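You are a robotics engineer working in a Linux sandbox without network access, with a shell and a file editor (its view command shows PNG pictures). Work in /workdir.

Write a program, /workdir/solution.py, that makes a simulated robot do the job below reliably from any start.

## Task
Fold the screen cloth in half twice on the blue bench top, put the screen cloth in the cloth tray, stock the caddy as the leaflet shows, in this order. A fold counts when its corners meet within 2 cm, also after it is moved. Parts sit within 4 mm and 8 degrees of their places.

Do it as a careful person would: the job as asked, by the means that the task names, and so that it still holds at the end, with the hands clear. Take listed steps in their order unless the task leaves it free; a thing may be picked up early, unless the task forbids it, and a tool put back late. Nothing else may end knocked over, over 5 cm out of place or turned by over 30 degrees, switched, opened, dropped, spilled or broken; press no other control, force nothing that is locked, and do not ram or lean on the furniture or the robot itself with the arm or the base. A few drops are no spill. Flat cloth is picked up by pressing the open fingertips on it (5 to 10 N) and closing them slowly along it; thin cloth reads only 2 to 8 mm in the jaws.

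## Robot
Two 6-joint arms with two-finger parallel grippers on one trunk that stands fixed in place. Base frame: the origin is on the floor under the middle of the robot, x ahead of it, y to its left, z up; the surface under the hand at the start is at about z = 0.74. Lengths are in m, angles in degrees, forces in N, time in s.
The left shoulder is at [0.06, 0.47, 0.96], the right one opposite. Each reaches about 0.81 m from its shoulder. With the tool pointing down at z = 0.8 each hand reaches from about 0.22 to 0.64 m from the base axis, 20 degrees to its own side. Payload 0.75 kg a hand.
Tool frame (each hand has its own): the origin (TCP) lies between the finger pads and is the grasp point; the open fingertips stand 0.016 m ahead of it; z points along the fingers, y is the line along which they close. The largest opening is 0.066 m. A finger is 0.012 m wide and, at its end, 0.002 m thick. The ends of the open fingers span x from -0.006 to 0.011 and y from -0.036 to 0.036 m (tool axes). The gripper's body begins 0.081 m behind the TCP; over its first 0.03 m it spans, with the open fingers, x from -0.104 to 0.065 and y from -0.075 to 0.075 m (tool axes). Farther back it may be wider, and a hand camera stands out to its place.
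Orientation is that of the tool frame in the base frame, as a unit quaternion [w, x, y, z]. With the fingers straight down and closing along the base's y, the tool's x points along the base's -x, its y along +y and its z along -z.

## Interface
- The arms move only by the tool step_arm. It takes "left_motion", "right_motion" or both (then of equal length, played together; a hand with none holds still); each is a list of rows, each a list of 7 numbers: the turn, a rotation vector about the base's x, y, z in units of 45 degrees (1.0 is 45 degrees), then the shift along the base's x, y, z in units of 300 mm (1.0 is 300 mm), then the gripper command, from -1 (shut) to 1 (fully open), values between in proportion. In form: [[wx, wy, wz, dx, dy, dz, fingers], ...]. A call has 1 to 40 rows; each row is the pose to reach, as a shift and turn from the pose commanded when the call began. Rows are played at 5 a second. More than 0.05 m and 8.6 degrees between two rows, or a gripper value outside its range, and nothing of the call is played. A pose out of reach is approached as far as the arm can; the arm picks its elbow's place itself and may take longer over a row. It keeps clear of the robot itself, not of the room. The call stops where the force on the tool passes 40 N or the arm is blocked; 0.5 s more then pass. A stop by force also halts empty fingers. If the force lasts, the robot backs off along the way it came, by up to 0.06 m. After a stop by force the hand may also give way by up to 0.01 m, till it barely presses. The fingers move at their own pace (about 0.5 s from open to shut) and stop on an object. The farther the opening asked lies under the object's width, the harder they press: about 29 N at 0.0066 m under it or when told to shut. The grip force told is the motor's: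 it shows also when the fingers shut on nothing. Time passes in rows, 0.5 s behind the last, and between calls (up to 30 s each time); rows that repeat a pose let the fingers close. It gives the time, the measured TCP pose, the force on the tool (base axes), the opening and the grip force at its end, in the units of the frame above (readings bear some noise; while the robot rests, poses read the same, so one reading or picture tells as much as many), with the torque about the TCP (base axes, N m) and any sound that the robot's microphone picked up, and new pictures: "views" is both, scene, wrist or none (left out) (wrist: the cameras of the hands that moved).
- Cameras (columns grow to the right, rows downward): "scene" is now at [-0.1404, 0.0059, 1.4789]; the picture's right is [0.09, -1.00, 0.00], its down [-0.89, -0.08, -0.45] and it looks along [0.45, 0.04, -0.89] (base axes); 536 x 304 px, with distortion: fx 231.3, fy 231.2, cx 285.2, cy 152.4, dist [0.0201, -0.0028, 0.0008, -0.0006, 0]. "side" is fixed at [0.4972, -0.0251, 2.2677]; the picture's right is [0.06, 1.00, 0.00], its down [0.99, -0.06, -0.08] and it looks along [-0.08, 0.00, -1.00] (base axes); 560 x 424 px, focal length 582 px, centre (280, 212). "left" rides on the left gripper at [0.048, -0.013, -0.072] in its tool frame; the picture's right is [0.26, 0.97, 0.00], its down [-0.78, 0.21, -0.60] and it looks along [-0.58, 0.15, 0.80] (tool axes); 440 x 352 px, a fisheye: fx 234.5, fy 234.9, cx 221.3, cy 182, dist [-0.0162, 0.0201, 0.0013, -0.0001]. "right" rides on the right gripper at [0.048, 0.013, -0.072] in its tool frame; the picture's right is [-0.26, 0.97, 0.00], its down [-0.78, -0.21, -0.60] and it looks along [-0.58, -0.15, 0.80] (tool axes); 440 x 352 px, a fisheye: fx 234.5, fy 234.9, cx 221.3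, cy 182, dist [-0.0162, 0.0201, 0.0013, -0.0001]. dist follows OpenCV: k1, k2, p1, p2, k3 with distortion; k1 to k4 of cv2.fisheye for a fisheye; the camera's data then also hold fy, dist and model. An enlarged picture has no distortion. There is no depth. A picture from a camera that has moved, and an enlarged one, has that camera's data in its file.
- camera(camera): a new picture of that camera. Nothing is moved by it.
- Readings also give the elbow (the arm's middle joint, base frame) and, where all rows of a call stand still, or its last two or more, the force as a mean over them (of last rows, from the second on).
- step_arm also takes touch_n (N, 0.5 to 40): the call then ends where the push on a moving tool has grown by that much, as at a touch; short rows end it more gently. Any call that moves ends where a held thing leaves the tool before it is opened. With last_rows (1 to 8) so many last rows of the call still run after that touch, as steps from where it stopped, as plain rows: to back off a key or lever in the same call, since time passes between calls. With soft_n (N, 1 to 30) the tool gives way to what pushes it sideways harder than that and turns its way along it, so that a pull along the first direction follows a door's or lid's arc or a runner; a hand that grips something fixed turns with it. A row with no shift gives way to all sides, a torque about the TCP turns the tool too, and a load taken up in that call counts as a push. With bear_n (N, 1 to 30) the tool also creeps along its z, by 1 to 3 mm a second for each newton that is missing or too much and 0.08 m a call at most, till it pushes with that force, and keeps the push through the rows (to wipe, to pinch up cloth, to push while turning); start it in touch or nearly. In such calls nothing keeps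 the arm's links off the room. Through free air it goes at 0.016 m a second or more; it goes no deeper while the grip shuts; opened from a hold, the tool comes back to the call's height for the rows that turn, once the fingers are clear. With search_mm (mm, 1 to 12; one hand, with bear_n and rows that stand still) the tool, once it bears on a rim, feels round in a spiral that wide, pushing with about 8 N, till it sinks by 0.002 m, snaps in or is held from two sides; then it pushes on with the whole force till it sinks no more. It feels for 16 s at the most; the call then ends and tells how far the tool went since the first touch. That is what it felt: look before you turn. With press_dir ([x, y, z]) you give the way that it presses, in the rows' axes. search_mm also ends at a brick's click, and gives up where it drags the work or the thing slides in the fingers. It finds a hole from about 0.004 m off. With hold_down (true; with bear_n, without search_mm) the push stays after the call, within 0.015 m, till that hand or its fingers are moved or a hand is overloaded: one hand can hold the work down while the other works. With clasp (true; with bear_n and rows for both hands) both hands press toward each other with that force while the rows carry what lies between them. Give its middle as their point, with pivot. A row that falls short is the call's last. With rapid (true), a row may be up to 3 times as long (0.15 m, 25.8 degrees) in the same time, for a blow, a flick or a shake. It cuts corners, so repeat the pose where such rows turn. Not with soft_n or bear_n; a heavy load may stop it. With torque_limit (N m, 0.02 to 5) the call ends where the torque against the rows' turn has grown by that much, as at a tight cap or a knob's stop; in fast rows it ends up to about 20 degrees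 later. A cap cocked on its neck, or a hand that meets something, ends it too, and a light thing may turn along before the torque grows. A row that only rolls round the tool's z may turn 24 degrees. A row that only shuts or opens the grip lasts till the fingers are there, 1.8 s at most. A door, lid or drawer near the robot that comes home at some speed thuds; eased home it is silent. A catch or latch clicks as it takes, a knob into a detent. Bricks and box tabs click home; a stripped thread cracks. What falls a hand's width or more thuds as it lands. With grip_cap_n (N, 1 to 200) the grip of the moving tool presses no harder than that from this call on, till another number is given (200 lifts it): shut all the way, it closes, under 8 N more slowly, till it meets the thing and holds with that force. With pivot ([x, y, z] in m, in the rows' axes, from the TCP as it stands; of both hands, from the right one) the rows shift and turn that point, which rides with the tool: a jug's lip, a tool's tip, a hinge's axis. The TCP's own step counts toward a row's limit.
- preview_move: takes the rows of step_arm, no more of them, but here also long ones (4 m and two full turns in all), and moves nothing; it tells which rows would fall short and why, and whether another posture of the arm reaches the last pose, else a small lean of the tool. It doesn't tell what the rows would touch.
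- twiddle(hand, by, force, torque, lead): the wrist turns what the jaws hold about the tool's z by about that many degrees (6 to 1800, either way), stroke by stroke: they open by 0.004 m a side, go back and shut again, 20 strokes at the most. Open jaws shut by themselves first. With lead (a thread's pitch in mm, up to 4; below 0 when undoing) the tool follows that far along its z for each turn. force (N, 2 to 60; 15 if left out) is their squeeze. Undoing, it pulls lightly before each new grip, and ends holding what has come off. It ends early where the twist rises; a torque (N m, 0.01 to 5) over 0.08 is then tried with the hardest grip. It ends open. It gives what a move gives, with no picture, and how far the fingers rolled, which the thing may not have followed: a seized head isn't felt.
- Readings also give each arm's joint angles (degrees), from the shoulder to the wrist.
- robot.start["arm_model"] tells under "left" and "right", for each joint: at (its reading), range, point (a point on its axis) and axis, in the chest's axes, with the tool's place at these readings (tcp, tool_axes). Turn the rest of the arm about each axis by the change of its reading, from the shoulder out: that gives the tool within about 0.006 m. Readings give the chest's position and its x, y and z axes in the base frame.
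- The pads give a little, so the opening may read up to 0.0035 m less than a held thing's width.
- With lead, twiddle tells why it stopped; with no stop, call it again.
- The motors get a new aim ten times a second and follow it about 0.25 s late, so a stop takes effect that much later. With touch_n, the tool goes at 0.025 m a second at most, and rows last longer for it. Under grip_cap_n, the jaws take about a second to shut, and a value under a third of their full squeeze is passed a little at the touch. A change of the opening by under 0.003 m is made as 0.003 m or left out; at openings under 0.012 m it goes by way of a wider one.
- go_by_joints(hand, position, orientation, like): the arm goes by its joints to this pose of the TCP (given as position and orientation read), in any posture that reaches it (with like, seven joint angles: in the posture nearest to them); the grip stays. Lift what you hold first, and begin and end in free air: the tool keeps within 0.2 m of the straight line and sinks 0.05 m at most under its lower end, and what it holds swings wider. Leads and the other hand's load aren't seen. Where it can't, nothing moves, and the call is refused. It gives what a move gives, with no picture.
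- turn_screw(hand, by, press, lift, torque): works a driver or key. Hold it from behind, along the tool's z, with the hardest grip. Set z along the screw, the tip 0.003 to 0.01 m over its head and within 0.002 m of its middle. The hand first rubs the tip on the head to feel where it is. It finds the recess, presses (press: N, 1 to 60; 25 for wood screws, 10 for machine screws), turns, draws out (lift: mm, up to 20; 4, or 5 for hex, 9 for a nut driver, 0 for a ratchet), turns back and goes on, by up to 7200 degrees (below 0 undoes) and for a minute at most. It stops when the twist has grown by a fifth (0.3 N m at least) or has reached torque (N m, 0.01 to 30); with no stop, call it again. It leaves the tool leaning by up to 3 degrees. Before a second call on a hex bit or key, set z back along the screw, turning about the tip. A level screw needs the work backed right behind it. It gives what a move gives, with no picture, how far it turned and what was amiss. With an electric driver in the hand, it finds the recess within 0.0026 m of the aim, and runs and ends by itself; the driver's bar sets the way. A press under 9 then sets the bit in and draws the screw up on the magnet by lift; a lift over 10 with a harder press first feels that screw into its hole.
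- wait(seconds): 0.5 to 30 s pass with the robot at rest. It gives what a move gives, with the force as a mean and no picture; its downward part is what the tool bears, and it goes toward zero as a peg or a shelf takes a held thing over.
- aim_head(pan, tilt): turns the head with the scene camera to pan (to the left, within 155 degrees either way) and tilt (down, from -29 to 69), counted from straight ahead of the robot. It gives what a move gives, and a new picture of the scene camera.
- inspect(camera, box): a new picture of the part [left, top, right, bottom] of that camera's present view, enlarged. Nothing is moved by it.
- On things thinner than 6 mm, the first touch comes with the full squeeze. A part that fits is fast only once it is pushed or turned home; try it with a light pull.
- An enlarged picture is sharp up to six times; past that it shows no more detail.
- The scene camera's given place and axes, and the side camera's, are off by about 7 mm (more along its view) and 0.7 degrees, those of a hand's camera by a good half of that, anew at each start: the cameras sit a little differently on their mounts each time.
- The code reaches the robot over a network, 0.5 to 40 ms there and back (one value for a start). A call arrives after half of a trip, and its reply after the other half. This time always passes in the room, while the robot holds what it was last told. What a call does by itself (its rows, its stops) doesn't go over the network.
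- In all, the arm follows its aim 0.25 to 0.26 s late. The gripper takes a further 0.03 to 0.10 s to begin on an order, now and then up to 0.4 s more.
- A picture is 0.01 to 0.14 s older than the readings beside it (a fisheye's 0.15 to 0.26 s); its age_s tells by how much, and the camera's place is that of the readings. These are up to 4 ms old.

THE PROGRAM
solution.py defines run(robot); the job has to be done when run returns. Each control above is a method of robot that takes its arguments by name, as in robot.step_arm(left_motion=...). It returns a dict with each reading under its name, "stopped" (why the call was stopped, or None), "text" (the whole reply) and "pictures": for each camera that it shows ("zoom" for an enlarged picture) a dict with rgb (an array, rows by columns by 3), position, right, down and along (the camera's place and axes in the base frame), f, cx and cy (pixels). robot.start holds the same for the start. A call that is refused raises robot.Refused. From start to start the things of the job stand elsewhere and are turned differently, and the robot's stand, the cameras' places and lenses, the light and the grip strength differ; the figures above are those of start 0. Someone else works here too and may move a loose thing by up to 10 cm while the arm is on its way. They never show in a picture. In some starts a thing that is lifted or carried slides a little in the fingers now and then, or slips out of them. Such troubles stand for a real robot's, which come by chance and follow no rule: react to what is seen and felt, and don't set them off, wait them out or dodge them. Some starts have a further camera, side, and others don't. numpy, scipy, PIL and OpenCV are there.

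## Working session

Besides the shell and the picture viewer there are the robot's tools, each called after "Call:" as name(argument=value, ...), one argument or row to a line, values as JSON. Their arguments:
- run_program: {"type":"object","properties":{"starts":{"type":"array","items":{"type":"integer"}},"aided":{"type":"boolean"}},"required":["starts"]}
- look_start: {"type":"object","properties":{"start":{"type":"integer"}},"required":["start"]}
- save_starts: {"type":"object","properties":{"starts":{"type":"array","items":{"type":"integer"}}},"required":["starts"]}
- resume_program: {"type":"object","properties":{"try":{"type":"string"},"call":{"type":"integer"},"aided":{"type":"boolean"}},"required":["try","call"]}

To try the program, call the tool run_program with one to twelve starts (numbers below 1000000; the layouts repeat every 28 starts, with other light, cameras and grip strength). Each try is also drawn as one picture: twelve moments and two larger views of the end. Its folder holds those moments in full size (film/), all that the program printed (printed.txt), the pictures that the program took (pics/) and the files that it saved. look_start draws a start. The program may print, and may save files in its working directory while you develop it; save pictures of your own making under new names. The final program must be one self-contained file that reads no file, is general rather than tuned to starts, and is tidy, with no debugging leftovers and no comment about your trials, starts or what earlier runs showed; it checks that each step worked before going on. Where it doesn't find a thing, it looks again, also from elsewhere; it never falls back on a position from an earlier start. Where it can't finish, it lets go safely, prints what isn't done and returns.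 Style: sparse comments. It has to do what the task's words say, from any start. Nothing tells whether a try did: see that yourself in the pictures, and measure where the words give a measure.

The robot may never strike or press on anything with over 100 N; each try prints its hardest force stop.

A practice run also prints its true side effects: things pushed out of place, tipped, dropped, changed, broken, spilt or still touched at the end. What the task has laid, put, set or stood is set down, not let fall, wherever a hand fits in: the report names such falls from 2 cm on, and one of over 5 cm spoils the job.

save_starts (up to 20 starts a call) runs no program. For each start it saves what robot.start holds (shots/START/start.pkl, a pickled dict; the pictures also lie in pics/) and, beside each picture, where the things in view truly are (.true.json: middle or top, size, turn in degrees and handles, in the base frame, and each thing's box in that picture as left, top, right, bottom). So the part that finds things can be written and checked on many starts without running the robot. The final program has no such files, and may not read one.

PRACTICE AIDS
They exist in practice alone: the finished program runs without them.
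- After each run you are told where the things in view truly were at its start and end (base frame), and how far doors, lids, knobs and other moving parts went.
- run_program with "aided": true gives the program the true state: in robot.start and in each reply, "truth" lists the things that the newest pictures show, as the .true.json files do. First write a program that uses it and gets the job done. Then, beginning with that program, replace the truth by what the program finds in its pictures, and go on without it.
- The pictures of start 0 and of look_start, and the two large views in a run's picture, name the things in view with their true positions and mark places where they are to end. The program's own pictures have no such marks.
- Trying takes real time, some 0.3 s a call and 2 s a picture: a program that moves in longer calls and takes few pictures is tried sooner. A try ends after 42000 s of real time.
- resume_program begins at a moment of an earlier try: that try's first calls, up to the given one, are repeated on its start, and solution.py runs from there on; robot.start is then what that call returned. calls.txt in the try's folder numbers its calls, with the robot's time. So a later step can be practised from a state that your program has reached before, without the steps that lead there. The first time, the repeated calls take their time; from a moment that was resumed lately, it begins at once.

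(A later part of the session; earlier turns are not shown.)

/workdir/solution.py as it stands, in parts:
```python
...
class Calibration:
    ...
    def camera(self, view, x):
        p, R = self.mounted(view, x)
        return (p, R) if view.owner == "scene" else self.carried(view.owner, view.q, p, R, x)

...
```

Call:
run_program(
  starts=[447,448,449,450,451,452,453,454,455,456,457,458],
)

```text
start 447: the program ran to its end; ended at 441 s after 279 calls; force stops 0; side effects: none; picture: runs/209_start447/film.png
truly, at the start (base frame, m): screen cloth middle [0.394, 0.067, 0.741], its own corners [[0.22, 0.186, 0.741], [0.274, -0.107, 0.741], [0.567, -0.047, 0.742], [0.512, 0.236, 0.741]], 100% lying open; blue bench top top [0.535, 0.025, 0.74], turned -90.0 degrees; cloth tray inside top [0.385, 0.36, 0.744], turned -90.0 degrees; cleaning caddy middle [0.486, -0.272, 0.754], turned -84.0 degrees; solvent bottle middle [0.353, -0.367, 0.793], turned -72.0 degrees; screen spray middle [0.224, -0.494, 0.794], turned -83.0 degrees; finger cot tube middle [0.303, -0.444, 0.775], turned 75.0 degrees; air blower middle [0.4, -0.517, 0.794], turned 96.0 degrees; swab tube middle [0.355, -0.255, 0.783], turned -151.0 degrees; lens brush middle [0.351, -0.315, 0.78], turned 90.0 degrees; inspection torch middle [0.328, -0.171, 0.782], turned 86.0 degrees; sticker tub middle [0.22, -0.246, 0.769], turned -54.0 degrees; cloth tray middle [0.385, 0.36, 0.752], turned -90.0 degrees; leaflet middle [0.713, -0.184, 0.873], turned -84.0 degrees
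truly, at the end (base frame, m): screen cloth middle [0.382, 0.377, 0.748], its own corners [[0.456, 0.309, 0.746], [0.453, 0.305, 0.756], [0.453, 0.32, 0.76], [0.451, 0.311, 0.745]], 26% lying open; blue bench top top [0.535, 0.025, 0.74], turned -90.0 degrees; cloth tray inside top [0.385, 0.36, 0.744], turned -90.0 degrees; cleaning caddy middle [0.486, -0.272, 0.754], turned -84.0 degrees; solvent bottle middle [0.508, -0.181, 0.798], turned -64.0 degrees; screen spray middle [0.514, -0.241, 0.799], turned -48.0 degrees; finger cot tube middle [0.52, -0.293, 0.78], turned 129.0 degrees; air blower middle [0.526, -0.354, 0.799], turned 118.0 degrees; swab tube middle [0.444, -0.188, 0.788], turned -151.0 degrees; lens brush middle [0.451, -0.247, 0.785], turned 112.0 degrees; inspection torch middle [0.455, -0.3, 0.787], turned 62.0 degrees; sticker tub middle [0.462, -0.362, 0.774], turned -41.0 degrees; cloth tray middle [0.385, 0.36, 0.752], turned -90.0 degrees; red lead middle [0.342, -0.915, 0.742]; red power plug middle [0.49, -0.88, 0.745], turned -90.0 degrees

start 448: the program ran to its end; ended at 476 s after 293 calls; force stops 0; side effects: none; picture: runs/209_start448/film.png
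truly, at the start (base frame, m): screen cloth middle [0.464, 0.05, 0.741], its own corners [[0.311, 0.196, 0.741], [0.317, -0.102, 0.741], [0.616, -0.091, 0.742], [0.608, 0.198, 0.741]], 100% lying open; blue bench top top [0.585, 0.025, 0.74], turned -90.0 degrees; cloth tray inside top [0.435, 0.36, 0.744], turned -90.0 degrees; cleaning caddy middle [0.556, -0.33, 0.754], turned -74.0 degrees; solvent bottle middle [0.334, -0.441, 0.793], turned -14.0 degrees; screen spray middle [0.368, -0.203, 0.794], turned -9.0 degrees; finger cot tube middle [0.37, -0.274, 0.775], turned 73.0 degrees; air blower middle [0.42, -0.138, 0.794], turned -169.0 degrees; swab tube middle [0.403, -0.399, 0.783], turned 125.0 degrees; lens brush middle [0.353, -0.151, 0.78], turned 36.0 degrees; inspection torch middle [0.256, -0.43, 0.782], turned -157.0 degrees; sticker tub middle [0.292, -0.26, 0.769], turned 70.0 degrees; cloth tray middle [0.435, 0.36, 0.752], turned -90.0 degrees
truly, at the end (base frame, m): screen cloth middle [0.437, 0.389, 0.748], its own corners [[0.511, 0.323, 0.746], [0.508, 0.319, 0.756], [0.507, 0.325, 0.76], [0.506, 0.326, 0.745]], 26% lying open; blue bench top top [0.585, 0.025, 0.74], turned -90.0 degrees; cloth tray inside top [0.435, 0.36, 0.744], turned -90.0 degrees; cleaning caddy middle [0.556, -0.33, 0.754], turned -74.0 degrees; solvent bottle middle [0.56, -0.237, 0.798], turned 59.0 degrees; screen spray middle [0.577, -0.295, 0.799], turned -54.0 degrees; finger cot tube middle [0.591, -0.344, 0.78], turned 5.0 degrees; air blower middle [0.611, -0.404, 0.799], turned 156.0 degrees; swab tube middle [0.498, -0.255, 0.788], turned 143.0 degrees; lens brush middle [0.515, -0.311, 0.785], turned -62.0 degrees; inspection torch middle [0.531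, -0.364, 0.787], turned -156.0 degrees; sticker tub middle [0.548, -0.422, 0.774], turned 35.0 degrees; cloth tray middle [0.435, 0.36, 0.752], turned -90.0 degrees; red lead middle [0.392, -0.915, 0.742]

start 449: the program ran to its end; ended at 496 s after 328 calls; force stops 0; side effects: none; picture: runs/209_start449/film.png
truly, at the start (base frame, m): screen cloth middle [0.454, 0.068, 0.741], its own corners [[0.282, 0.191, 0.741], [0.33, -0.103, 0.741], [0.624, -0.05, 0.742], [0.576, 0.234, 0.741]], 100% lying open; blue bench top top [0.585, 0.025, 0.74], turned -90.0 degrees; cloth tray inside top [0.435, 0.36, 0.744], turned -90.0 degrees; cleaning caddy middle [0.59, -0.249, 0.754], turned -90.0 degrees; solvent bottle middle [0.393, -0.485, 0.793], turned -72.0 degrees; screen spray middle [0.276, -0.143, 0.794], turned -8.0 degrees; finger cot tube middle [0.443, -0.179, 0.775], turned 6.0 degrees; air blower middle [0.414, -0.249, 0.794], turned -133.0 degrees; swab tube middle [0.472, -0.348, 0.783], turned 159.0 degrees; lens brush middle [0.32, -0.318, 0.78], turned 58.0 degrees; inspection torch middle [0.305, -0.407, 0.782], turned 4.0 degrees; sticker tub middle [0.323, -0.252, 0.769], turned -159.0 degrees
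truly, at the end (base frame, m): screen cloth middle [0.448, 0.393, 0.749], its own corners [[0.532, 0.34, 0.746], [0.532, 0.339, 0.749], [0.532, 0.344, 0.753], [0.524, 0.341, 0.745]], 25% lying open; blue bench top top [0.585, 0.025, 0.74], turned -90.0 degrees; cloth tray inside top [0.435, 0.36, 0.744], turned -90.0 degrees; cleaning caddy middle [0.59, -0.249, 0.754], turned -90.0 degrees; solvent bottle middle [0.621, -0.161, 0.798], turned -141.0 degrees; screen spray middle [0.621, -0.22, 0.799], turned -38.0 degrees; finger cot tube middle [0.622, -0.273, 0.78], turned 36.0 degrees; air blower middle [0.623, -0.335, 0.799], turned -152.0 degrees; swab tube middle [0.555, -0.161, 0.788], turned 176.0 degrees; lens brush middle [0.557, -0.22, 0.785], turned 98.0 degrees; inspection torch middle [0.556, -0.274, 0.787], turned 10.0 degrees; sticker tub middle [0.558, -0.335, 0.774], turned 178.0 degrees; cloth tray middle [0.435, 0.36, 0.752], turned -90.0 degrees; red lead middle [0.392, -0.915, 0.742]

start 450: the program ran to its end; ended at 504 s after 337 calls; force stops 0; side effects: none; picture: runs/209_start450/film.png
truly, at the start (base frame, m): screen cloth middle [0.481, -0.008, 0.741], its own corners [[0.313, 0.12, 0.741], [0.352, -0.175, 0.741], [0.647, -0.131, 0.742], [0.608, 0.154, 0.741]], 100% lying open; blue bench top top [0.585, -0.025, 0.74], turned -90.0 degrees; cloth tray inside top [0.435, 0.31, 0.744], turned -90.0 degrees; cleaning caddy middle [0.577, -0.279, 0.754], turned -90.0 degrees; solvent bottle middle [0.414, -0.362, 0.793], turned -158.0 degrees; screen spray middle [0.302, -0.28, 0.794], turned 130.0 degrees; finger cot tube middle [0.563, -0.492, 0.775], turned -1.0 degrees; air blower middle [0.291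, -0.413, 0.794], turned 99.0 degrees; swab tube middle [0.467, -0.485, 0.783], turned -121.0 degrees; lens brush middle [0.428, -0.276, 0.78], turned -69.0 degrees; inspection torch middle [0.362, -0.579, 0.782], turned 43.0 degrees; sticker tub middle [0.374, -0.207, 0.769], turned -63.0 degrees; cloth tray middle [0.435, 0.31, 0.752], turned -90.0 degrees
truly, at the end (base frame, m): screen cloth middle [0.428, 0.325, 0.749], its own corners [[0.509, 0.276, 0.745], [0.515, 0.272, 0.753], [0.508, 0.271, 0.759], [0.499, 0.274, 0.745]], 26% lying open; blue bench top top [0.585, -0.025, 0.74], turned -90.0 degrees; cloth tray inside top [0.435, 0.31, 0.744], turned -90.0 degrees; cleaning caddy middle [0.577, -0.279, 0.754], turned -90.0 degrees; solvent bottle middle [0.607, -0.191, 0.798], turned 122.0 degrees; screen spray middle [0.608, -0.249, 0.799], turned 114.0 degrees; finger cot tube middle [0.607, -0.304, 0.78], turned 59.0 degrees; air blower middle [0.609, -0.364, 0.799], turned 96.0 degrees; swab tube middle [0.543, -0.191, 0.788], turned -89.0 degrees; lens brush middle [0.544, -0.251, 0.785], turned -23.0 degrees; inspection torch middle [0.542, -0.304, 0.787], turned 81.0 degrees; sticker tub middle [0.545, -0.365, 0.774], turned -90.0 degrees; cloth tray middle [0.435, 0.31, 0.752], turned -90.0 degrees

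start 451: the program ran to its end; ended at 456 s after 285 calls; force stops 0; side effects: none; picture: runs/209_start451/film.png
truly, at the start (base frame, m): screen cloth middle [0.457, 0.018, 0.741], its own corners [[0.303, 0.163, 0.741], [0.311, -0.135, 0.741], [0.61, -0.122, 0.742], [0.6, 0.167, 0.741]], 100% lying open; blue bench top top [0.585, -0.025, 0.74], turned -90.0 degrees; cloth tray inside top [0.435, 0.31, 0.744], turned -90.0 degrees; cleaning caddy middle [0.546, -0.325, 0.754], turned -91.0 degrees; solvent bottle middle [0.39, -0.497, 0.793], turned -140.0 degrees; screen spray middle [0.364, -0.224, 0.794], turned -172.0 degrees; finger cot tube middle [0.261, -0.328, 0.775], turned -76.0 degrees; air blower middle [0.297, -0.207, 0.794], turned 120.0 degrees; swab tube middle [0.429, -0.283, 0.783], turned -7.0 degrees; lens brush middle [0.446, -0.42, 0.78], turned -14.0 degrees; inspection torch middle [0.323, -0.293, 0.782], turned -31.0 degrees; sticker tub middle [0.348, -0.408, 0.769], turned 25.0 degrees; cloth tray middle [0.435, 0.31, 0.752], turned -90.0 degrees
truly, at the end (base frame, m): screen cloth middle [0.435, 0.323, 0.748], its own corners [[0.508, 0.256, 0.747], [0.506, 0.255, 0.756], [0.508, 0.265, 0.759], [0.505, 0.258, 0.745]], 26% lying open; blue bench top top [0.585, -0.025, 0.74], turned -90.0 degrees; cloth tray inside top [0.435, 0.31, 0.744], turned -90.0 degrees; cleaning caddy middle [0.546, -0.325, 0.754], turned -91.0 degrees; solvent bottle middle [0.578, -0.238, 0.798], turned -72.0 degrees; screen spray middle [0.577, -0.297, 0.799], turned 167.0 degrees; finger cot tube middle [0.576, -0.35, 0.78], turned -58.0 degrees; air blower middle [0.575, -0.411, 0.799], turned 80.0 degrees; swab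 tube middle [0.514, -0.237, 0.788], turned -7.0 degrees; lens brush middle [0.512, -0.295, 0.785], turned 49.0 degrees; inspection torch middle [0.513, -0.35, 0.787], turned -50.0 degrees; sticker tub middle [0.51, -0.41, 0.774], turned 20.0 degrees; cloth tray middle [0.435, 0.31, 0.752], turned -90.0 degrees

start 452: the program ran to its end; ended at 498 s after 314 calls; force stops 0; side effects: none; picture: runs/209_start452/film.png
truly, at the start (base frame, m): screen cloth middle [0.408, 0.162, 0.741], its own corners [[0.249, 0.301, 0.741], [0.268, 0.004, 0.741], [0.566, 0.028, 0.742], [0.545, 0.316, 0.741]], 100% lying open; blue bench top top [0.535, 0.125, 0.74], turned -90.0 degrees; cloth tray inside top [0.385, 0.46, 0.744], turned -90.0 degrees; cleaning caddy middle [0.465, -0.237, 0.754], turned -92.0 degrees; solvent bottle middle [0.212, -0.112, 0.793], turned -21.0 degrees; screen spray middle [0.48, -0.032, 0.794], turned -90.0 degrees; finger cot tube middle [0.293, -0.414, 0.775], turned 147.0 degrees; air blower middle [0.338, -0.203, 0.794], turned -84.0 degrees; swab tube middle [0.289, -0.329, 0.783], turned 60.0 degrees; lens brush middle [0.314, -0.14, 0.78], turned -93.0 degrees; inspection torch middle [0.256, -0.038, 0.782], turned 156.0 degrees; sticker tub middle [0.225, -0.371, 0.769], turned -43.0 degrees; leaflet middle [0.702, -0.089, 0.873], turned -78.0 degrees
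truly, at the end (base frame, m): screen cloth middle [0.383, 0.47, 0.748], its own corners [[0.458, 0.404, 0.746], [0.459, 0.403, 0.757], [0.459, 0.417, 0.76], [0.453, 0.407, 0.745]], 27% lying open; blue bench top top [0.535, 0.125, 0.74], turned -90.0 degrees; cloth tray inside top [0.385, 0.46, 0.744], turned -90.0 degrees; cleaning caddy middle [0.465, -0.237, 0.754], turned -92.0 degrees; solvent bottle middle [0.498, -0.15, 0.798], turned 100.0 degrees; screen spray middle [0.498, -0.21, 0.799], turned -105.0 degrees; finger cot tube middle [0.496, -0.262, 0.78], turned -161.0 degrees; air blower middle [0.494, -0.324, 0.799], turned -128.0 degrees; swab tube middle [0.434, -0.15, 0.788], turned 69.0 degrees; lens brush middle [0.43, -0.208, 0.785], turned -79.0 degrees; inspection torch middle [0.431, -0.262, 0.787], turned 120.0 degrees; sticker tub middle [0.429, -0.322, 0.774], turned -21.0 degrees; cloth tray middle [0.385, 0.46, 0.752], turned -90.0 degrees; red lead middle [0.342, -0.815, 0.742]; red power plug middle [0.49, -0.78, 0.745], turned -90.0 degrees; red usb plug middle [0.488, -0.85, 0.744], turned -90.0 degrees

start 453: the program ran to its end; ended at 464 s after 283 calls; force stops 0; side effects: none; picture: runs/209_start453/film.png
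truly, at the start (base frame, m): screen cloth middle [0.521, -0.015, 0.741], its own corners [[0.369, 0.131, 0.741], [0.374, -0.166, 0.741], [0.672, -0.156, 0.742], [0.665, 0.132, 0.741]], 100% lying open; blue bench top top [0.635, -0.025, 0.74], turned -90.0 degrees; cloth tray inside top [0.485, 0.31, 0.744], turned -90.0 degrees; cleaning caddy middle [0.605, -0.385, 0.754], turned -91.0 degrees; solvent bottle middle [0.486, -0.205, 0.793], turned -89.0 degrees; screen spray middle [0.385, -0.201, 0.794], turned -32.0 degrees; finger cot tube middle [0.404, -0.441, 0.775], turned -43.0 degrees; air blower middle [0.486, -0.332, 0.794], turned 82.0 degrees; swab tube middle [0.344, -0.476, 0.783], turned 170.0 degrees; lens brush middle [0.526, -0.542, 0.78], turned -161.0 degrees; inspection torch middle [0.494, -0.4, 0.782], turned 153.0 degrees; sticker tub middle [0.381, -0.376, 0.769], turned -63.0 degrees; cloth tray middle [0.485, 0.31, 0.752], turned -90.0 degrees
truly, at the end (base frame, m): screen cloth middle [0.471, 0.33, 0.748], its own corners [[0.541, 0.257, 0.747], [0.538, 0.257, 0.76], [0.54, 0.268, 0.759], [0.532, 0.26, 0.745]], 26% lying open; blue bench top top [0.635, -0.025, 0.74], turned -90.0 degrees; cloth tray inside top [0.485, 0.31, 0.744], turned -90.0 degrees; cleaning caddy middle [0.605, -0.385, 0.754], turned -91.0 degrees; solvent bottle middle [0.636, -0.299, 0.798], turned -135.0 degrees; screen spray middle [0.636, -0.357, 0.799], turned -61.0 degrees; finger cot tube middle [0.636, -0.411, 0.78], turned 8.0 degrees; air blower middle [0.636, -0.472, 0.799], turned 14.0 degrees; swab tube middle [0.573, -0.297, 0.788], turned -171.0 degrees; lens brush middle [0.571, -0.356, 0.785], turned -79.0 degrees; inspection torch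 middle [0.571, -0.411, 0.787], turned 153.0 degrees; sticker tub middle [0.571, -0.471, 0.774], turned -79.0 degrees; cloth tray middle [0.485, 0.31, 0.752], turned -90.0 degrees

start 454: the program ran to its end; ended at 504 s after 326 calls; force stops 0; side effects: none; picture: runs/209_start454/film.png
truly, at the start (base frame, m): screen cloth middle [0.444, 0.119, 0.741], its own corners [[0.29, 0.263, 0.741], [0.299, -0.034, 0.741], [0.597, -0.02, 0.742], [0.587, 0.268, 0.741]], 100% lying open; blue bench top top [0.585, 0.075, 0.74], turned -90.0 degrees; cloth tray inside top [0.435, 0.41, 0.744], turned -90.0 degrees; cleaning caddy middle [0.524, -0.254, 0.754], turned -99.0 degrees; solvent bottle middle [0.371, -0.22, 0.793], turned -8.0 degrees; screen spray middle [0.424, -0.088, 0.794], turned -69.0 degrees; finger cot tube middle [0.331, -0.1, 0.775], turned 79.0 degrees; air blower middle [0.31, -0.399, 0.794], turned 13.0 degrees; swab tube middle [0.398, -0.156, 0.783], turned -130.0 degrees; lens brush middle [0.26, -0.294, 0.78], turned 160.0 degrees; inspection torch middle [0.283, -0.069, 0.782], turned -93.0 degrees; sticker tub middle [0.288, -0.167, 0.769], turned 164.0 degrees; cloth tray middle [0.435, 0.41, 0.752], turned -90.0 degrees
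truly, at the end (base frame, m): screen cloth middle [0.435, 0.429, 0.748], its own corners [[0.518, 0.375, 0.746], [0.518, 0.373, 0.75], [0.52, 0.383, 0.751], [0.513, 0.378, 0.745]], 26% lying open; blue bench top top [0.585, 0.075, 0.74], turned -90.0 degrees; cloth tray inside top [0.435, 0.41, 0.744], turned -90.0 degrees; cleaning caddy middle [0.524, -0.254, 0.754], turned -99.0 degrees; solvent bottle middle [0.567, -0.173, 0.798], turned 13.0 degrees; screen spray middle [0.56, -0.229, 0.799], turned -90.0 degrees; finger cot tube middle [0.55, -0.282, 0.78], turned 147.0 degrees; air blower middle [0.54, -0.344, 0.799], turned 11.0 degrees; swab tube middle [0.504, -0.162, 0.788], turned -138.0 degrees; lens brush middle [0.496, -0.219, 0.785], turned 180.0 degrees; inspection torch middle [0.486, -0.274, 0.787], turned -129.0 degrees; sticker tub middle [0.477, -0.333, 0.774], turned 130.0 degrees; cloth tray middle [0.435, 0.41, 0.752], turned -90.0 degrees; red lead middle [0.392, -0.865, 0.742]; red power plug middle [0.54, -0.83, 0.745], turned -90.0 degrees

start 455: the program ran to its end; ended at 171 s after 101 calls; force stops 0; side effects: none; picture: runs/209_start455/film.png
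truly, at the start (base frame, m): screen cloth middle [0.418, 0.014, 0.741], its own corners [[0.25, 0.142, 0.741], [0.289, -0.153, 0.741], [0.584, -0.109, 0.742], [0.545, 0.177, 0.741]], 100% lying open; blue bench top top [0.535, -0.025, 0.74], turned -90.0 degrees; cloth tray inside top [0.385, 0.31, 0.744], turned -90.0 degrees; cleaning caddy middle [0.491, -0.402, 0.754], turned -100.0 degrees; solvent bottle middle [0.251, -0.336, 0.793], turned -157.0 degrees; screen spray middle [0.341, -0.402, 0.794], turned 72.0 degrees; finger cot tube middle [0.331, -0.223, 0.775], turned -139.0 degrees; air blower middle [0.351, -0.326, 0.794], turned -103.0 degrees; swab tube middle [0.206, -0.4, 0.783], turned 161.0 degrees; lens brush middle [0.498, -0.223, 0.78], turned -71.0 degrees; inspection torch middle [0.243, -0.488, 0.782], turned -122.0 degrees; sticker tub middle [0.27, -0.187, 0.769], turned 3.0 degrees; cloth tray middle [0.385, 0.31, 0.752], turned -90.0 degrees
truly, at the end (base frame, m): screen cloth middle [0.324, -0.611, 0.764], its own corners [[0.339, -0.526, 0.757], [0.403, -0.568, 0.741], [0.377, -0.597, 0.741], [0.294, -0.521, 0.751]], 19% lying open; blue bench top top [0.535, -0.025, 0.74], turned -90.0 degrees; cloth tray inside top [0.385, 0.31, 0.744], turned -90.0 degrees; cleaning caddy middle [0.491, -0.402, 0.754], turned -100.0 degrees; solvent bottle middle [0.251, -0.336, 0.793], turned -157.0 degrees; screen spray middle [0.341, -0.402, 0.794], turned 72.0 degrees; finger cot tube middle [0.331, -0.223, 0.775], turned -139.0 degrees; air blower middle [0.351, -0.326, 0.794], turned -103.0 degrees; swab tube middle [0.206, -0.4, 0.783], turned 161.0 degrees; lens brush middle [0.498, -0.223, 0.78], turned -71.0 degrees; inspection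 torch middle [0.243, -0.488, 0.782], turned -122.0 degrees; sticker tub middle [0.27, -0.187, 0.769], turned 3.0 degrees; cloth tray middle [0.385, 0.31, 0.752], turned -90.0 degrees
Stopped: the folded cloth's corner is not to be seen. Not done: folding the cloth, putting it in the tray, stocking the screen spray, stocking the solvent bottle, stocking the air blower, stocking the finger cot tube, stocking the sticker tub, stocking the inspection torch, stocking the lens brush, stocking the swab tube.

start 456: the program ran to its end; ended at 476 s after 303 calls; force stops 0; side effects: none; picture: runs/209_start456/film.png
truly, at the start (base frame, m): screen cloth middle [0.482, 0.098, 0.741], its own corners [[0.336, 0.251, 0.741], [0.329, -0.047, 0.741], [0.627, -0.049, 0.742], [0.632, 0.239, 0.741]], 99% lying open; blue bench top top [0.585, 0.075, 0.74], turned -90.0 degrees; cloth tray inside top [0.435, 0.41, 0.744], turned -90.0 degrees; cleaning caddy middle [0.576, -0.251, 0.754], turned -91.0 degrees; solvent bottle middle [0.423, -0.086, 0.793], turned 175.0 degrees; screen spray middle [0.421, -0.44, 0.794], turned -120.0 degrees; finger cot tube middle [0.366, -0.113, 0.775], turned -19.0 degrees; air blower middle [0.34, -0.398, 0.794], turned -88.0 degrees; swab tube middle [0.439, -0.245, 0.783], turned -105.0 degrees; lens brush middle [0.369, -0.183, 0.78], turned 39.0 degrees; inspection torch middle [0.273, -0.37, 0.782], turned 85.0 degrees; sticker tub middle [0.299, -0.183, 0.769], turned -180.0 degrees; cloth tray middle [0.435, 0.41, 0.752], turned -90.0 degrees; leaflet middle [0.784, -0.128, 0.873], turned -96.0 degrees
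truly, at the end (base frame, m): screen cloth middle [0.431, 0.42, 0.748], its own corners [[0.505, 0.351, 0.746], [0.504, 0.349, 0.756], [0.505, 0.363, 0.76], [0.495, 0.353, 0.745]], 26% lying open; blue bench top top [0.585, 0.075, 0.74], turned -90.0 degrees; cloth tray inside top [0.435, 0.41, 0.744], turned -90.0 degrees; cleaning caddy middle [0.576, -0.251, 0.754], turned -91.0 degrees; solvent bottle middle [0.609, -0.164, 0.798], turned 144.0 degrees; screen spray middle [0.607, -0.222, 0.799], turned -100.0 degrees; finger cot tube middle [0.606, -0.276, 0.78], turned -16.0 degrees; air blower middle [0.605, -0.339, 0.799], turned -91.0 degrees; swab tube middle [0.543, -0.164, 0.788], turned -104.0 degrees; lens brush middle [0.542, -0.222, 0.785], turned 63.0 degrees; inspection torch middle [0.542, -0.275, 0.787], turned 81.0 degrees; sticker tub middle [0.541, -0.337, 0.774], turned 144.0 degrees; cloth tray middle [0.435, 0.41, 0.752], turned -90.0 degrees; red lead middle [0.392, -0.865, 0.742]; red power plug middle [0.54, -0.83, 0.745], turned -90.0 degrees

start 457: the program ran to its end; ended at 455 s after 278 calls; force stops 0; side effects: none; picture: runs/209_start457/film.png
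truly, at the start (base frame, m): screen cloth middle [0.484, 0.059, 0.741], its own corners [[0.342, 0.216, 0.741], [0.327, -0.082, 0.741], [0.625, -0.092, 0.742], [0.638, 0.196, 0.741]], 100% lying open; blue bench top top [0.585, 0.025, 0.74], turned -90.0 degrees; cloth tray inside top [0.435, 0.36, 0.744], turned -90.0 degrees; cleaning caddy middle [0.507, -0.409, 0.754], turned -89.0 degrees; solvent bottle middle [0.352, -0.357, 0.793], turned -1.0 degrees; screen spray middle [0.339, -0.222, 0.794], turned 50.0 degrees; finger cot tube middle [0.291, -0.343, 0.775], turned -10.0 degrees; air blower middle [0.602, -0.226, 0.794], turned 103.0 degrees; swab tube middle [0.274, -0.485, 0.783], turned -42.0 degrees; lens brush middle [0.284, -0.113, 0.78], turned 97.0 degrees; inspection torch middle [0.351, -0.512, 0.782], turned 6.0 degrees; sticker tub middle [0.36, -0.143, 0.769], turned -89.0 degrees; cloth tray middle [0.435, 0.36, 0.752], turned -90.0 degrees
truly, at the end (base frame, m): screen cloth middle [0.434, 0.378, 0.748], its own corners [[0.506, 0.307, 0.746], [0.504, 0.305, 0.757], [0.506, 0.317, 0.759], [0.501, 0.31, 0.745]], 26% lying open; blue bench top top [0.585, 0.025, 0.74], turned -90.0 degrees; cloth tray inside top [0.435, 0.36, 0.744], turned -90.0 degrees; cleaning caddy middle [0.507, -0.409, 0.754], turned -89.0 degrees; solvent bottle middle [0.536, -0.32, 0.798], turned 35.0 degrees; screen spray middle [0.536, -0.379, 0.799], turned 18.0 degrees; finger cot tube middle [0.539, -0.435, 0.78], turned 15.0 degrees; air blower middle [0.539, -0.494, 0.799], turned 74.0 degrees; swab tube middle [0.471, -0.323, 0.788], turned -18.0 degrees; lens brush middle [0.472, -0.381, 0.785], turned 111.0 degrees; inspection torch middle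 [0.474, -0.435, 0.787], turned 20.0 degrees; sticker tub middle [0.475, -0.496, 0.774], turned -141.0 degrees; cloth tray middle [0.435, 0.36, 0.752], turned -90.0 degrees; red lead middle [0.392, -0.915, 0.742]

start 458: the program ran to its end; ended at 472 s after 300 calls; force stops 0; side effects: none; picture: runs/209_start458/film.png
truly, at the start (base frame, m): screen cloth middle [0.427, 0.119, 0.741], its own corners [[0.254, 0.241, 0.741], [0.304, -0.053, 0.741], [0.598, 0.002, 0.742], [0.548, 0.286, 0.741]], 100% lying open; blue bench top top [0.585, 0.075, 0.74], turned -90.0 degrees; cloth tray inside top [0.435, 0.41, 0.744], turned -90.0 degrees; cleaning caddy middle [0.546, -0.3, 0.754], turned 111.0 degrees; solvent bottle middle [0.306, -0.212, 0.793], turned 126.0 degrees; screen spray middle [0.442, -0.128, 0.794], turned 157.0 degrees; finger cot tube middle [0.386, -0.201, 0.775], turned 99.0 degrees; air blower middle [0.305, -0.398, 0.794], turned 1.0 degrees; swab tube middle [0.361, -0.3, 0.783], turned -80.0 degrees; lens brush middle [0.324, -0.114, 0.78], turned -101.0 degrees; inspection torch middle [0.319, -0.469, 0.782], turned -78.0 degrees; sticker tub middle [0.269, -0.044, 0.769], turned -130.0 degrees
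truly, at the end (base frame, m): screen cloth middle [0.436, 0.428, 0.748], its own corners [[0.509, 0.363, 0.746], [0.512, 0.361, 0.753], [0.515, 0.37, 0.753], [0.505, 0.366, 0.745]], 27% lying open; blue bench top top [0.585, 0.075, 0.74], turned -90.0 degrees; cloth tray inside top [0.435, 0.41, 0.744], turned -90.0 degrees; cleaning caddy middle [0.546, -0.3, 0.754], turned 111.0 degrees; solvent bottle middle [0.549, -0.392, 0.798], turned 50.0 degrees; screen spray middle [0.529, -0.338, 0.799], turned 131.0 degrees; finger cot tube middle [0.509, -0.288, 0.78], turned 140.0 degrees; air blower middle [0.486, -0.231, 0.799], turned -26.0 degrees; swab tube middle [0.61, -0.37, 0.788], turned -98.0 degrees; lens brush middle [0.587, -0.315, 0.785], turned 158.0 degrees; inspection torch middle [0.568, -0.264, 0.787], turned -55.0 degrees; sticker tub middle [0.546, -0.208, 0.774], turned -165.0 degrees; cloth tray middle [0.435, 0.41, 0.752], turned -90.0 degrees; red lead middle [0.392, -0.865, 0.742]; red power plug middle [0.54, -0.83, 0.745], turned -90.0 degrees
```

```bash
cd /workdir && ls runs/209_start455 runs/209_start455/pics | tail -50; tail -42 runs/209_start455/calls.txt | cut -c1-200
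cp solution.py sol_209.py
```

```text
020_left.json
020_left.png
023_left.json
023_left.png
025_left.json
025_left.png
028_left.json
028_left.png
030_zoom.json
030_zoom.png
031_zoom.json
031_zoom.png
034_zoom.json
034_zoom.png
036_right.json
036_right.png
039_scene.json
039_scene.png
040_zoom.json
040_zoom.png
043_zoom.json
043_zoom.png
044_left.json
044_left.png
045_right.json
045_right.png
047_zoom.json
047_zoom.png
067_zoom.json
067_zoom.png
069_left.json
069_left.png
076_left.json
076_left.png
084_left.json
084_left.png
088_left.json
088_left.png
111_left.json
111_left.png
112_zoom.json
112_zoom.png
114_left.json
114_left.png
115_zoom.json
115_zoom.png
117_left.json
117_left.png
118_zoom.json
118_zoom.png
60 110.1 s step_arm
61 111.0 s step_arm
62 111.0 s camera
63 114.0 s step_arm
64 115.6 s step_arm
65 117.1 s step_arm
66 118.4 s step_arm
67 119.7 s step_arm
68 121.3 s step_arm
69 121.3 s camera
70 123.4 s step_arm
71 127.8 s step_arm
72 127.8 s camera
73 130.6 s step_arm
74 131.7 s step_arm
75 133.0 s step_arm
76 134.3 s step_arm
77 136.1 s step_arm
78 137.6 s step_arm
79 139.1 s step_arm
80 140.9 s step_arm
81 146.8 s step_arm
82 148.9 s step_arm
83 151.7 s step_arm
84 152.4 s step_arm
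85 153.1 s step_arm
86 153.8 s step_arm
87 154.5 s step_arm
88 155.2 s step_arm
89 157.2 s step_arm
90 158.9 s step_arm
91 158.9 s camera
92 158.9 s inspect
93 160.8 s step_arm
94 160.8 s camera
95 160.8 s inspect
96 162.6 s step_arm
97 162.6 s camera
98 162.7 s inspect
99 164.1 s step_arm
100 169.8 s step_arm
101 171.0 s step_arm
```

View /workdir/runs/209_start455/film.png

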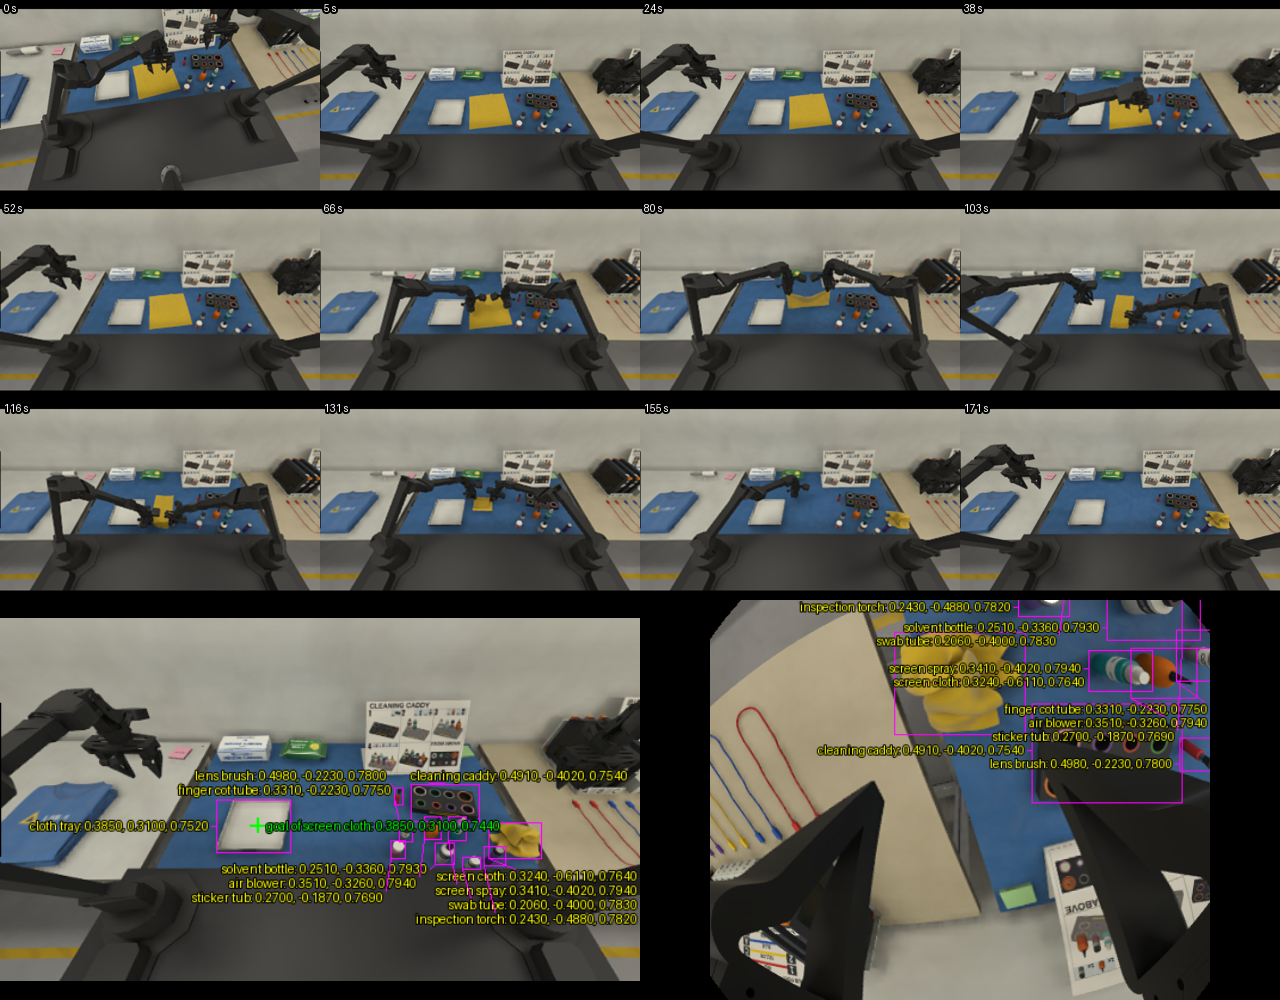

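```bash
cd /workdir && cat exp/dbg.py | head -70
```

```text
import os,time,pickle
np.set_printoptions(precision=4,suppress=True,linewidth=200)
_LOG=open('log.txt','w',buffering=1)
def log(*a): print(*a,file=_LOG)
START=int(os.getcwd().split('start')[-1].split('_')[0]); K=START//28
class Spy:
    def __init__(s,rb): s.rb=rb; s.start=rb.start; s.Refused=rb.Refused; s.T={t['name']:t for t in rb.start.get('truth',[])}; s.T0=dict(s.T); s.n=0
    def __getattr__(s,n):
        def f(**k):
            r=getattr(s.rb,n)(**k); s.n+=1
            for t in r.get('truth',[]) or []:
                o=s.T.get(t['name']); key='centre' if 'centre' in t else 'top'
                if o and key in t and t['name']!='screen cloth' and abs(o[key][2]-t[key][2])<0.002 and abs(t[key][2]-s.T0.get(t['name'],o)[key][2])<0.002 and np.hypot(*(np.array(o[key])-t[key])[:2])>0.008: log('MOVED call',s.n,t['name'],o[key],t[key])
                if o and t['name']=='screen cloth' and min(o['lies_open'],t['lies_open'])>0.95 and np.hypot(*(np.array(o[key])-t[key])[:2])>0.008: log('MOVED call',s.n,t['name'],o[key],t[key])
                s.T[t['name']]=t
            if r.get('stopped'): log('STOP call',s.n,r['stopped'])
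            elif n=='step_arm' and any(w in r['text'] for w in('short','reach','could not','limit')): log('SHORT call',s.n,[l[max(0,max(l.find(w) for w in('short','reach','limit'))-100):][:200] for l in r['text'].split('\n') if any(w in l for w in('short','reach','could not','limit'))][0][-200:])
            return r
        return f
def st(rig,tag,*hs):
    for h in hs or HANDS: log(tag,'#',rig.robot.n,h,rig.pose(h).round(3),'gap',rig.gap(h),'F',rig.reading[h+'_force'],rig.reading[h+'_grip_force'])
def tc(rig): return np.array(rig.robot.T['screen cloth']['own_corners'])
```

```bash
cd /workdir && cat src/d_bench.py
```

```text
PARK = {"left": np.array([0.35, 0.52, 1.04, 0, 0, 0]), "right": np.array([0.32, -0.6, 1.04, 0, 0, 0])}
LOOKOUTS = np.array([[0.27, -0.3, 1.0, 0, -5, 0], [0.33, -0.52, 1.0, 60, 0, 0], [0.36, -0.1, 1.0, -70, 0, 0]])
RIGHT_SIDE = np.array([[0.17, -0.66], [0.74, 0.14]])
LEFT_SIDE = np.array([[0.17, 0.05], [0.72, 0.74]])
TRAY_SIDE, TRAY_TOP = 0.22, BENCH + 0.025


class Frame:
    """Plane axes: u at an angle from the base's x, v to its left."""

    def __init__(self, origin, angle):
        self.origin, self.angle = np.array(origin[:2], float), angle
        self.u = toward(angle)
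        self.v = left_of(self.u)

    def xy(self, s, t=0.0):
        return self.origin + np.multiply.outer(s, self.u) + np.multiply.outer(t, self.v)

    def local(self, xy):
        return spun(np.asarray(xy)[..., :2] - self.origin, -self.angle)


def between(a, b, share):
    return Frame(a.origin + (b.origin - a.origin) * share, a.angle + (b.angle - a.angle) * share)


def area(low, high, z=BENCH):
    return block([*low, z], [*high, z], 9)


def around(xy, half):
    return area(xy - half, xy + half)


def go(rig, paths, gaps=None, **options):
    if not rig.move(paths, gaps, **options):
        raise Failed("an arm was held up on its way")


def park(rig, *hands):
    paths = {}
    for hand in hands:
        pose = rig.pose(hand)
        paths[hand] = [raised(pose, max(0, BENCH + 0.21 - pose[2])), PARK[hand]]
    go(rig, paths, pace=0.04)


def find_tray(view, step=0.002):
    pale = sum(likeness(view, shade) for shade in ("white", "grey")) + yellow(view.rgb)
    plan, _ = plan_view(pale.astype(np.float32), view, *LEFT_SIDE, TRAY_TOP - 0.008, step)
    for outline in cv2.findContours(grown(grown(plan > 0.3, 2), -2).astype(np.uint8), cv2.RETR_EXTERNAL, cv2.CHAIN_APPROX_SIMPLE)[0]:
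        middle, sides, angle = cv2.minAreaRect(outline)
        if (np.abs(np.array(sides) * step - TRAY_SIDE - 0.012) < 0.022).all() and cv2.contourArea(outline) > 0.88 * np.prod(sides):
            return Frame(LEFT_SIDE[0] + np.array(middle[::-1]) * step, (45 - angle) % 90 - 45)
    return None


def find_edge(view):
    """From which x on the bench top is seen."""
    plan, xy = plan_view(likeness(view, "bench"), view, (0.17, LEFT_SIDE[0, 1]), (0.4, 0.55), BENCH, 0.002)
    return xy[((plan > 0.2).mean(1) > 0.3).argmax(), 0, 0]


def caddy_at(place):
    return Solid(place[:2], CADDY_TOP, (0.24, 0.125), angle=place[2])


class Backdrop:
    """The large things at the back of the bench, which lean away from their outline in a scene picture."""

    def __init__(self, view):
        free = likeness(view, "bench") + yellow(view.rgb)
        plan, xy = plan_view(free.astype(np.float32), view, (0.56, -0.2), (0.8, 0.2), BENCH, 0.004)
        self.outline = cKDTree(np.vstack([xy[grown(grown(plan < 0.1, -8), 8)], [9, 9]]))

    def distance(self, points):
        return self.outline.query(points[..., :2], distance_upper_bound=0.1)[0] + 0.5 * (points[..., 2] - BENCH) - 0.006


class Bench:
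    """Where the things were last seen; parts holds the feet of those that stand on the bench."""

    def __init__(self, rig):
        self.rig, self.parts, self.seated, self.caddy, self.tray, self.edge = rig, {}, [], None, None, None
        self.caddy_drawn = False

    def hole(self, part):
        return at(self.caddy[:2] + spun(part.hole, self.caddy[2]), HOLE_FLOOR)

    def solids(self, but=()):
        tray = Solid(self.tray.origin, TRAY_TOP, (TRAY_SIDE, TRAY_SIDE), angle=self.tray.angle)
        feet = [(part, foot) for part, foot in self.parts.items() if part not in but] + [(part, self.hole(part)) for part in self.seated]
        return [TRUNK, caddy_at(self.caddy), tray] + [solid for part, foot in feet for solid in part.solids(foot)]

    def see_tray(self):
        for pan in (0, 25):
            self.rig.aim_head(pan, 50)
            view = self.rig.zoom(area(*LEFT_SIDE))
            self.tray, self.edge = find_tray(view), find_edge(view)
            note("tray", self, view)
            if self.tray is not None:
                return self.rig.aim_head(0, 50)
        raise Failed("the cloth tray is not to be seen")

    def survey(self, held=None):
        """Finds the caddy and the standing parts, from more sides as long as one is missing."""
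        park(self.rig, "right")
        self.rig.aim_head(0, 50)
        views, wanted = [self.rig.zoom(area(*RIGHT_SIDE, BENCH + 0.04))], [part for part in PARTS if part not in self.seated + [held]]
        for pose in LOOKOUTS:
            go(self.rig, {"right": pose}, rest=2, pace=0.04)
            views.append(self.rig.wrist("right"))
            self.caddy, sure = find_caddy(views, *RIGHT_SIDE)
            found = {part: find_standing(part, views, *RIGHT_SIDE, self.solids(PARTS)) for part in wanted}
            self.parts = {part: foot for part, (foot, evidence) in found.items() if evidence > 0.4}
            note("parts", self, sure, found, views)
            if sure > 0.1 - 0.008 * len(self.seated) and len(self.parts) == len(wanted):
                return

    def is_disturbed(self, view):
        """Whether a hand camera sees a standing part away from its place."""
        found = [(find_standing(part, [view], foot[:2] - 0.11, foot[:2] + 0.11, self.solids([part])), foot) for part, foot in self.parts.items()]
        note("others", " ".join("%.2f/%.0f" % (sure, 1000 * norm(now - foot)) for (now, sure), foot in found))
        return any(sure > 0.6 and norm(now - foot) > 0.03 for (now, sure), foot in found)


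def see_cloth(rig):
    """An enlarged picture of the cloth."""
    for pan in (0, 20, -20):
        rig.aim_head(pan, 50)
        whole = rig.scene()
        plan, xy = plan_view(yellow(whole.rgb).astype(np.float32), whole, (0.17, -0.4), (0.8, 0.75), BENCH, 0.005)
        points = xy[largest(plan > 0.5)]
        if len(points) > 400:
            return rig.zoom(area(points.min(0) - 0.04, points.max(0) + 0.04))
    raise Failed("the screen cloth is not to be seen")


def corners_in(rig, view):
    """The spread cloth's corners: far left, near left, near right, far right."""
    corners = quad_corners(*rim_on_bench(rig.calibration.place(view), *cloth_rim(view)))
    if corners is None:
        raise Failed("the screen cloth does not lie spread out")
    return corners


def see_packet(rig, expected):
    """The frame at the folded cloth's middle: the expected one, unless the cloth is seen to lie elsewhere."""
    view = see_cloth(rig)
    pixels = np.argwhere(largest(yellow(blur(view.rgb, 1))))[::3, ::-1]
    middle, sides, angle = cv2.minAreaRect(np.float32(view.ground(pixels, BENCH + 0.008)))
    note("packet", expected.local(middle) * 1000, np.array(sides) * 1000, float((angle - expected.angle + 45) % 90 - 45))
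    if max(sides) > CLOTH_SIDE / 2 + 0.055:
        raise Failed("the cloth does not lie folded in four")
    if norm(expected.local(middle)) < 0.022:
        return expected
    return Frame(middle, expected.angle + (angle - expected.angle + 45) % 90 - 45)


def has_moved(rig, before, now):
    """Whether the cloth's rim, as far as it is seen now, has left its place."""
    (known, known_normals), (points, normals) = (rim_on_bench(rig.calibration.place(view), *cloth_rim(view)) for view in (before, now))
    return len(points) > 40 and np.mean(cKDTree(np.c_[known, 0.02 * known_normals]).query(np.c_[points, 0.02 * normals])[0] > 0.008) > 0.3


def calibrate(rig, hand, side):
    """Ties a hand to the scene camera by looking at the cloth from four sides."""
    arm = rig.arms[hand]
    for _ in range(3):
        scene, views = see_cloth(rig), []
        middle = corners_in(rig, scene).mean(0)
        for back, aside, z, twist, tilt, roll in ((0.01, 0.19, 0.92, -10, 0, 0), (0.12, 0.16, 0.99, -25, 10, 8),
                                                  (0.13, 0.1, 0.91, 30, 0, -8), (0.19, -0.04, 0.96, -15, 12, 0)):
            out = np.array([max(0.27, middle[0] - back), middle[1] + side * aside]) - arm.shoulder[:2]
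            xy = arm.shoulder[:2] + unit(out) * min(norm(out), 0.55)
            go(rig, {hand: np.r_[xy, z, bearing(middle - xy) + side * twist, tilt, side * roll]}, rest=2, pace=0.04)
            views.append(rig.wrist(hand))
        park(rig, hand)
        tips = find_tips(views)
        if tips is not None and not has_moved(rig, scene, rig.zoom(around(middle, 0.25))):
            rig.calibration.add_tips(views[-1], *tips)
            if sum(match_rim(rig, view, scene) for view in views) >= 3:
                return
    raise Failed(f"the {hand} hand's camera does not agree with the head's")
```

```bash
cd /workdir && cat > exp/p1.py <<'E'
import cv2, numpy as np
def run(robot):
    for c in ('right','left'):
        r=robot.camera(camera=c); cv2.imwrite('q_%s.png'%c,r['pictures'][c]['rgb'][...,::-1])
    r=robot.inspect(camera='scene',box=[225,105,335,167]); cv2.imwrite('q_z.png',r['pictures']['zoom']['rgb'][...,::-1])
    s=robot.start
    print({k:s[k] for k in s if 'gap' in k or 'force' in k or 'position' in k})
E
cp exp/p1.py solution.py
```

```text
(no output)
```

Call:
resume_program(
  try="209_start455",
  call=77,
  aided=true,
)

```text
start 455: the program ran to its end; ended at 136 s after 3 calls; force stops 0; side effects: cs cloth is still touched; picture: runs/210_start455/film.png
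truly, at the start (base frame, m): screen cloth middle [0.418, 0.014, 0.741], its own corners [[0.25, 0.142, 0.741], [0.289, -0.153, 0.741], [0.584, -0.109, 0.742], [0.545, 0.177, 0.741]], 100% lying open; blue bench top top [0.535, -0.025, 0.74], turned -90.0 degrees; cloth tray inside top [0.385, 0.31, 0.744], turned -90.0 degrees; cleaning caddy middle [0.491, -0.402, 0.754], turned -100.0 degrees; solvent bottle middle [0.251, -0.336, 0.793], turned -157.0 degrees; screen spray middle [0.341, -0.402, 0.794], turned 72.0 degrees; finger cot tube middle [0.331, -0.223, 0.775], turned -139.0 degrees; air blower middle [0.351, -0.326, 0.794], turned -103.0 degrees; swab tube middle [0.206, -0.4, 0.783], turned 161.0 degrees; lens brush middle [0.498, -0.223, 0.78], turned -71.0 degrees; inspection torch middle [0.243, -0.488, 0.782], turned -122.0 degrees; sticker tub middle [0.27, -0.187, 0.769], turned 3.0 degrees; cloth tray middle [0.385, 0.31, 0.752], turned -90.0 degrees
truly, at the end (base frame, m): screen cloth middle [0.467, 0.052, 0.755], its own corners [[0.539, 0.125, 0.743], [0.503, 0.112, 0.785], [0.501, 0.11, 0.755], [0.539, 0.119, 0.741]], 24% lying open; blue bench top top [0.535, -0.025, 0.74], turned -90.0 degrees; cloth tray inside top [0.385, 0.31, 0.744], turned -90.0 degrees; cleaning caddy middle [0.491, -0.402, 0.754], turned -100.0 degrees; solvent bottle middle [0.251, -0.336, 0.793], turned -157.0 degrees; screen spray middle [0.341, -0.402, 0.794], turned 72.0 degrees; finger cot tube middle [0.331, -0.223, 0.775], turned -139.0 degrees; air blower middle [0.351, -0.326, 0.794], turned -103.0 degrees; swab tube middle [0.206, -0.4, 0.783], turned 161.0 degrees; lens brush middle [0.498, -0.223, 0.78], turned -71.0 degrees; inspection torch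 middle [0.243, -0.488, 0.782], turned -122.0 degrees; sticker tub middle [0.27, -0.187, 0.769], turned 3.0 degrees; cloth tray middle [0.385, 0.31, 0.752], turned -90.0 degrees; pack of surface wipes middle [0.805, 0.175, 0.766], turned -93.0 degrees; leaflet middle [0.755, -0.314, 0.873], turned -88.0 degrees
{'left_position': [0.505, 0.1046, 0.7797], 'left_force': [-11.4, -1.6, 5.3], 'left_finger_gap': 0.0027, 'left_grip_force': 30.4, 'right_position': [0.4825, -0.008, 0.8108], 'right_force': [2.9, 12.1, -10.8], 'right_finger_gap': 0.0491, 'right_grip_force': 0.0, 'chest position': [-0.0001, 0.0002, 0.96]}
```

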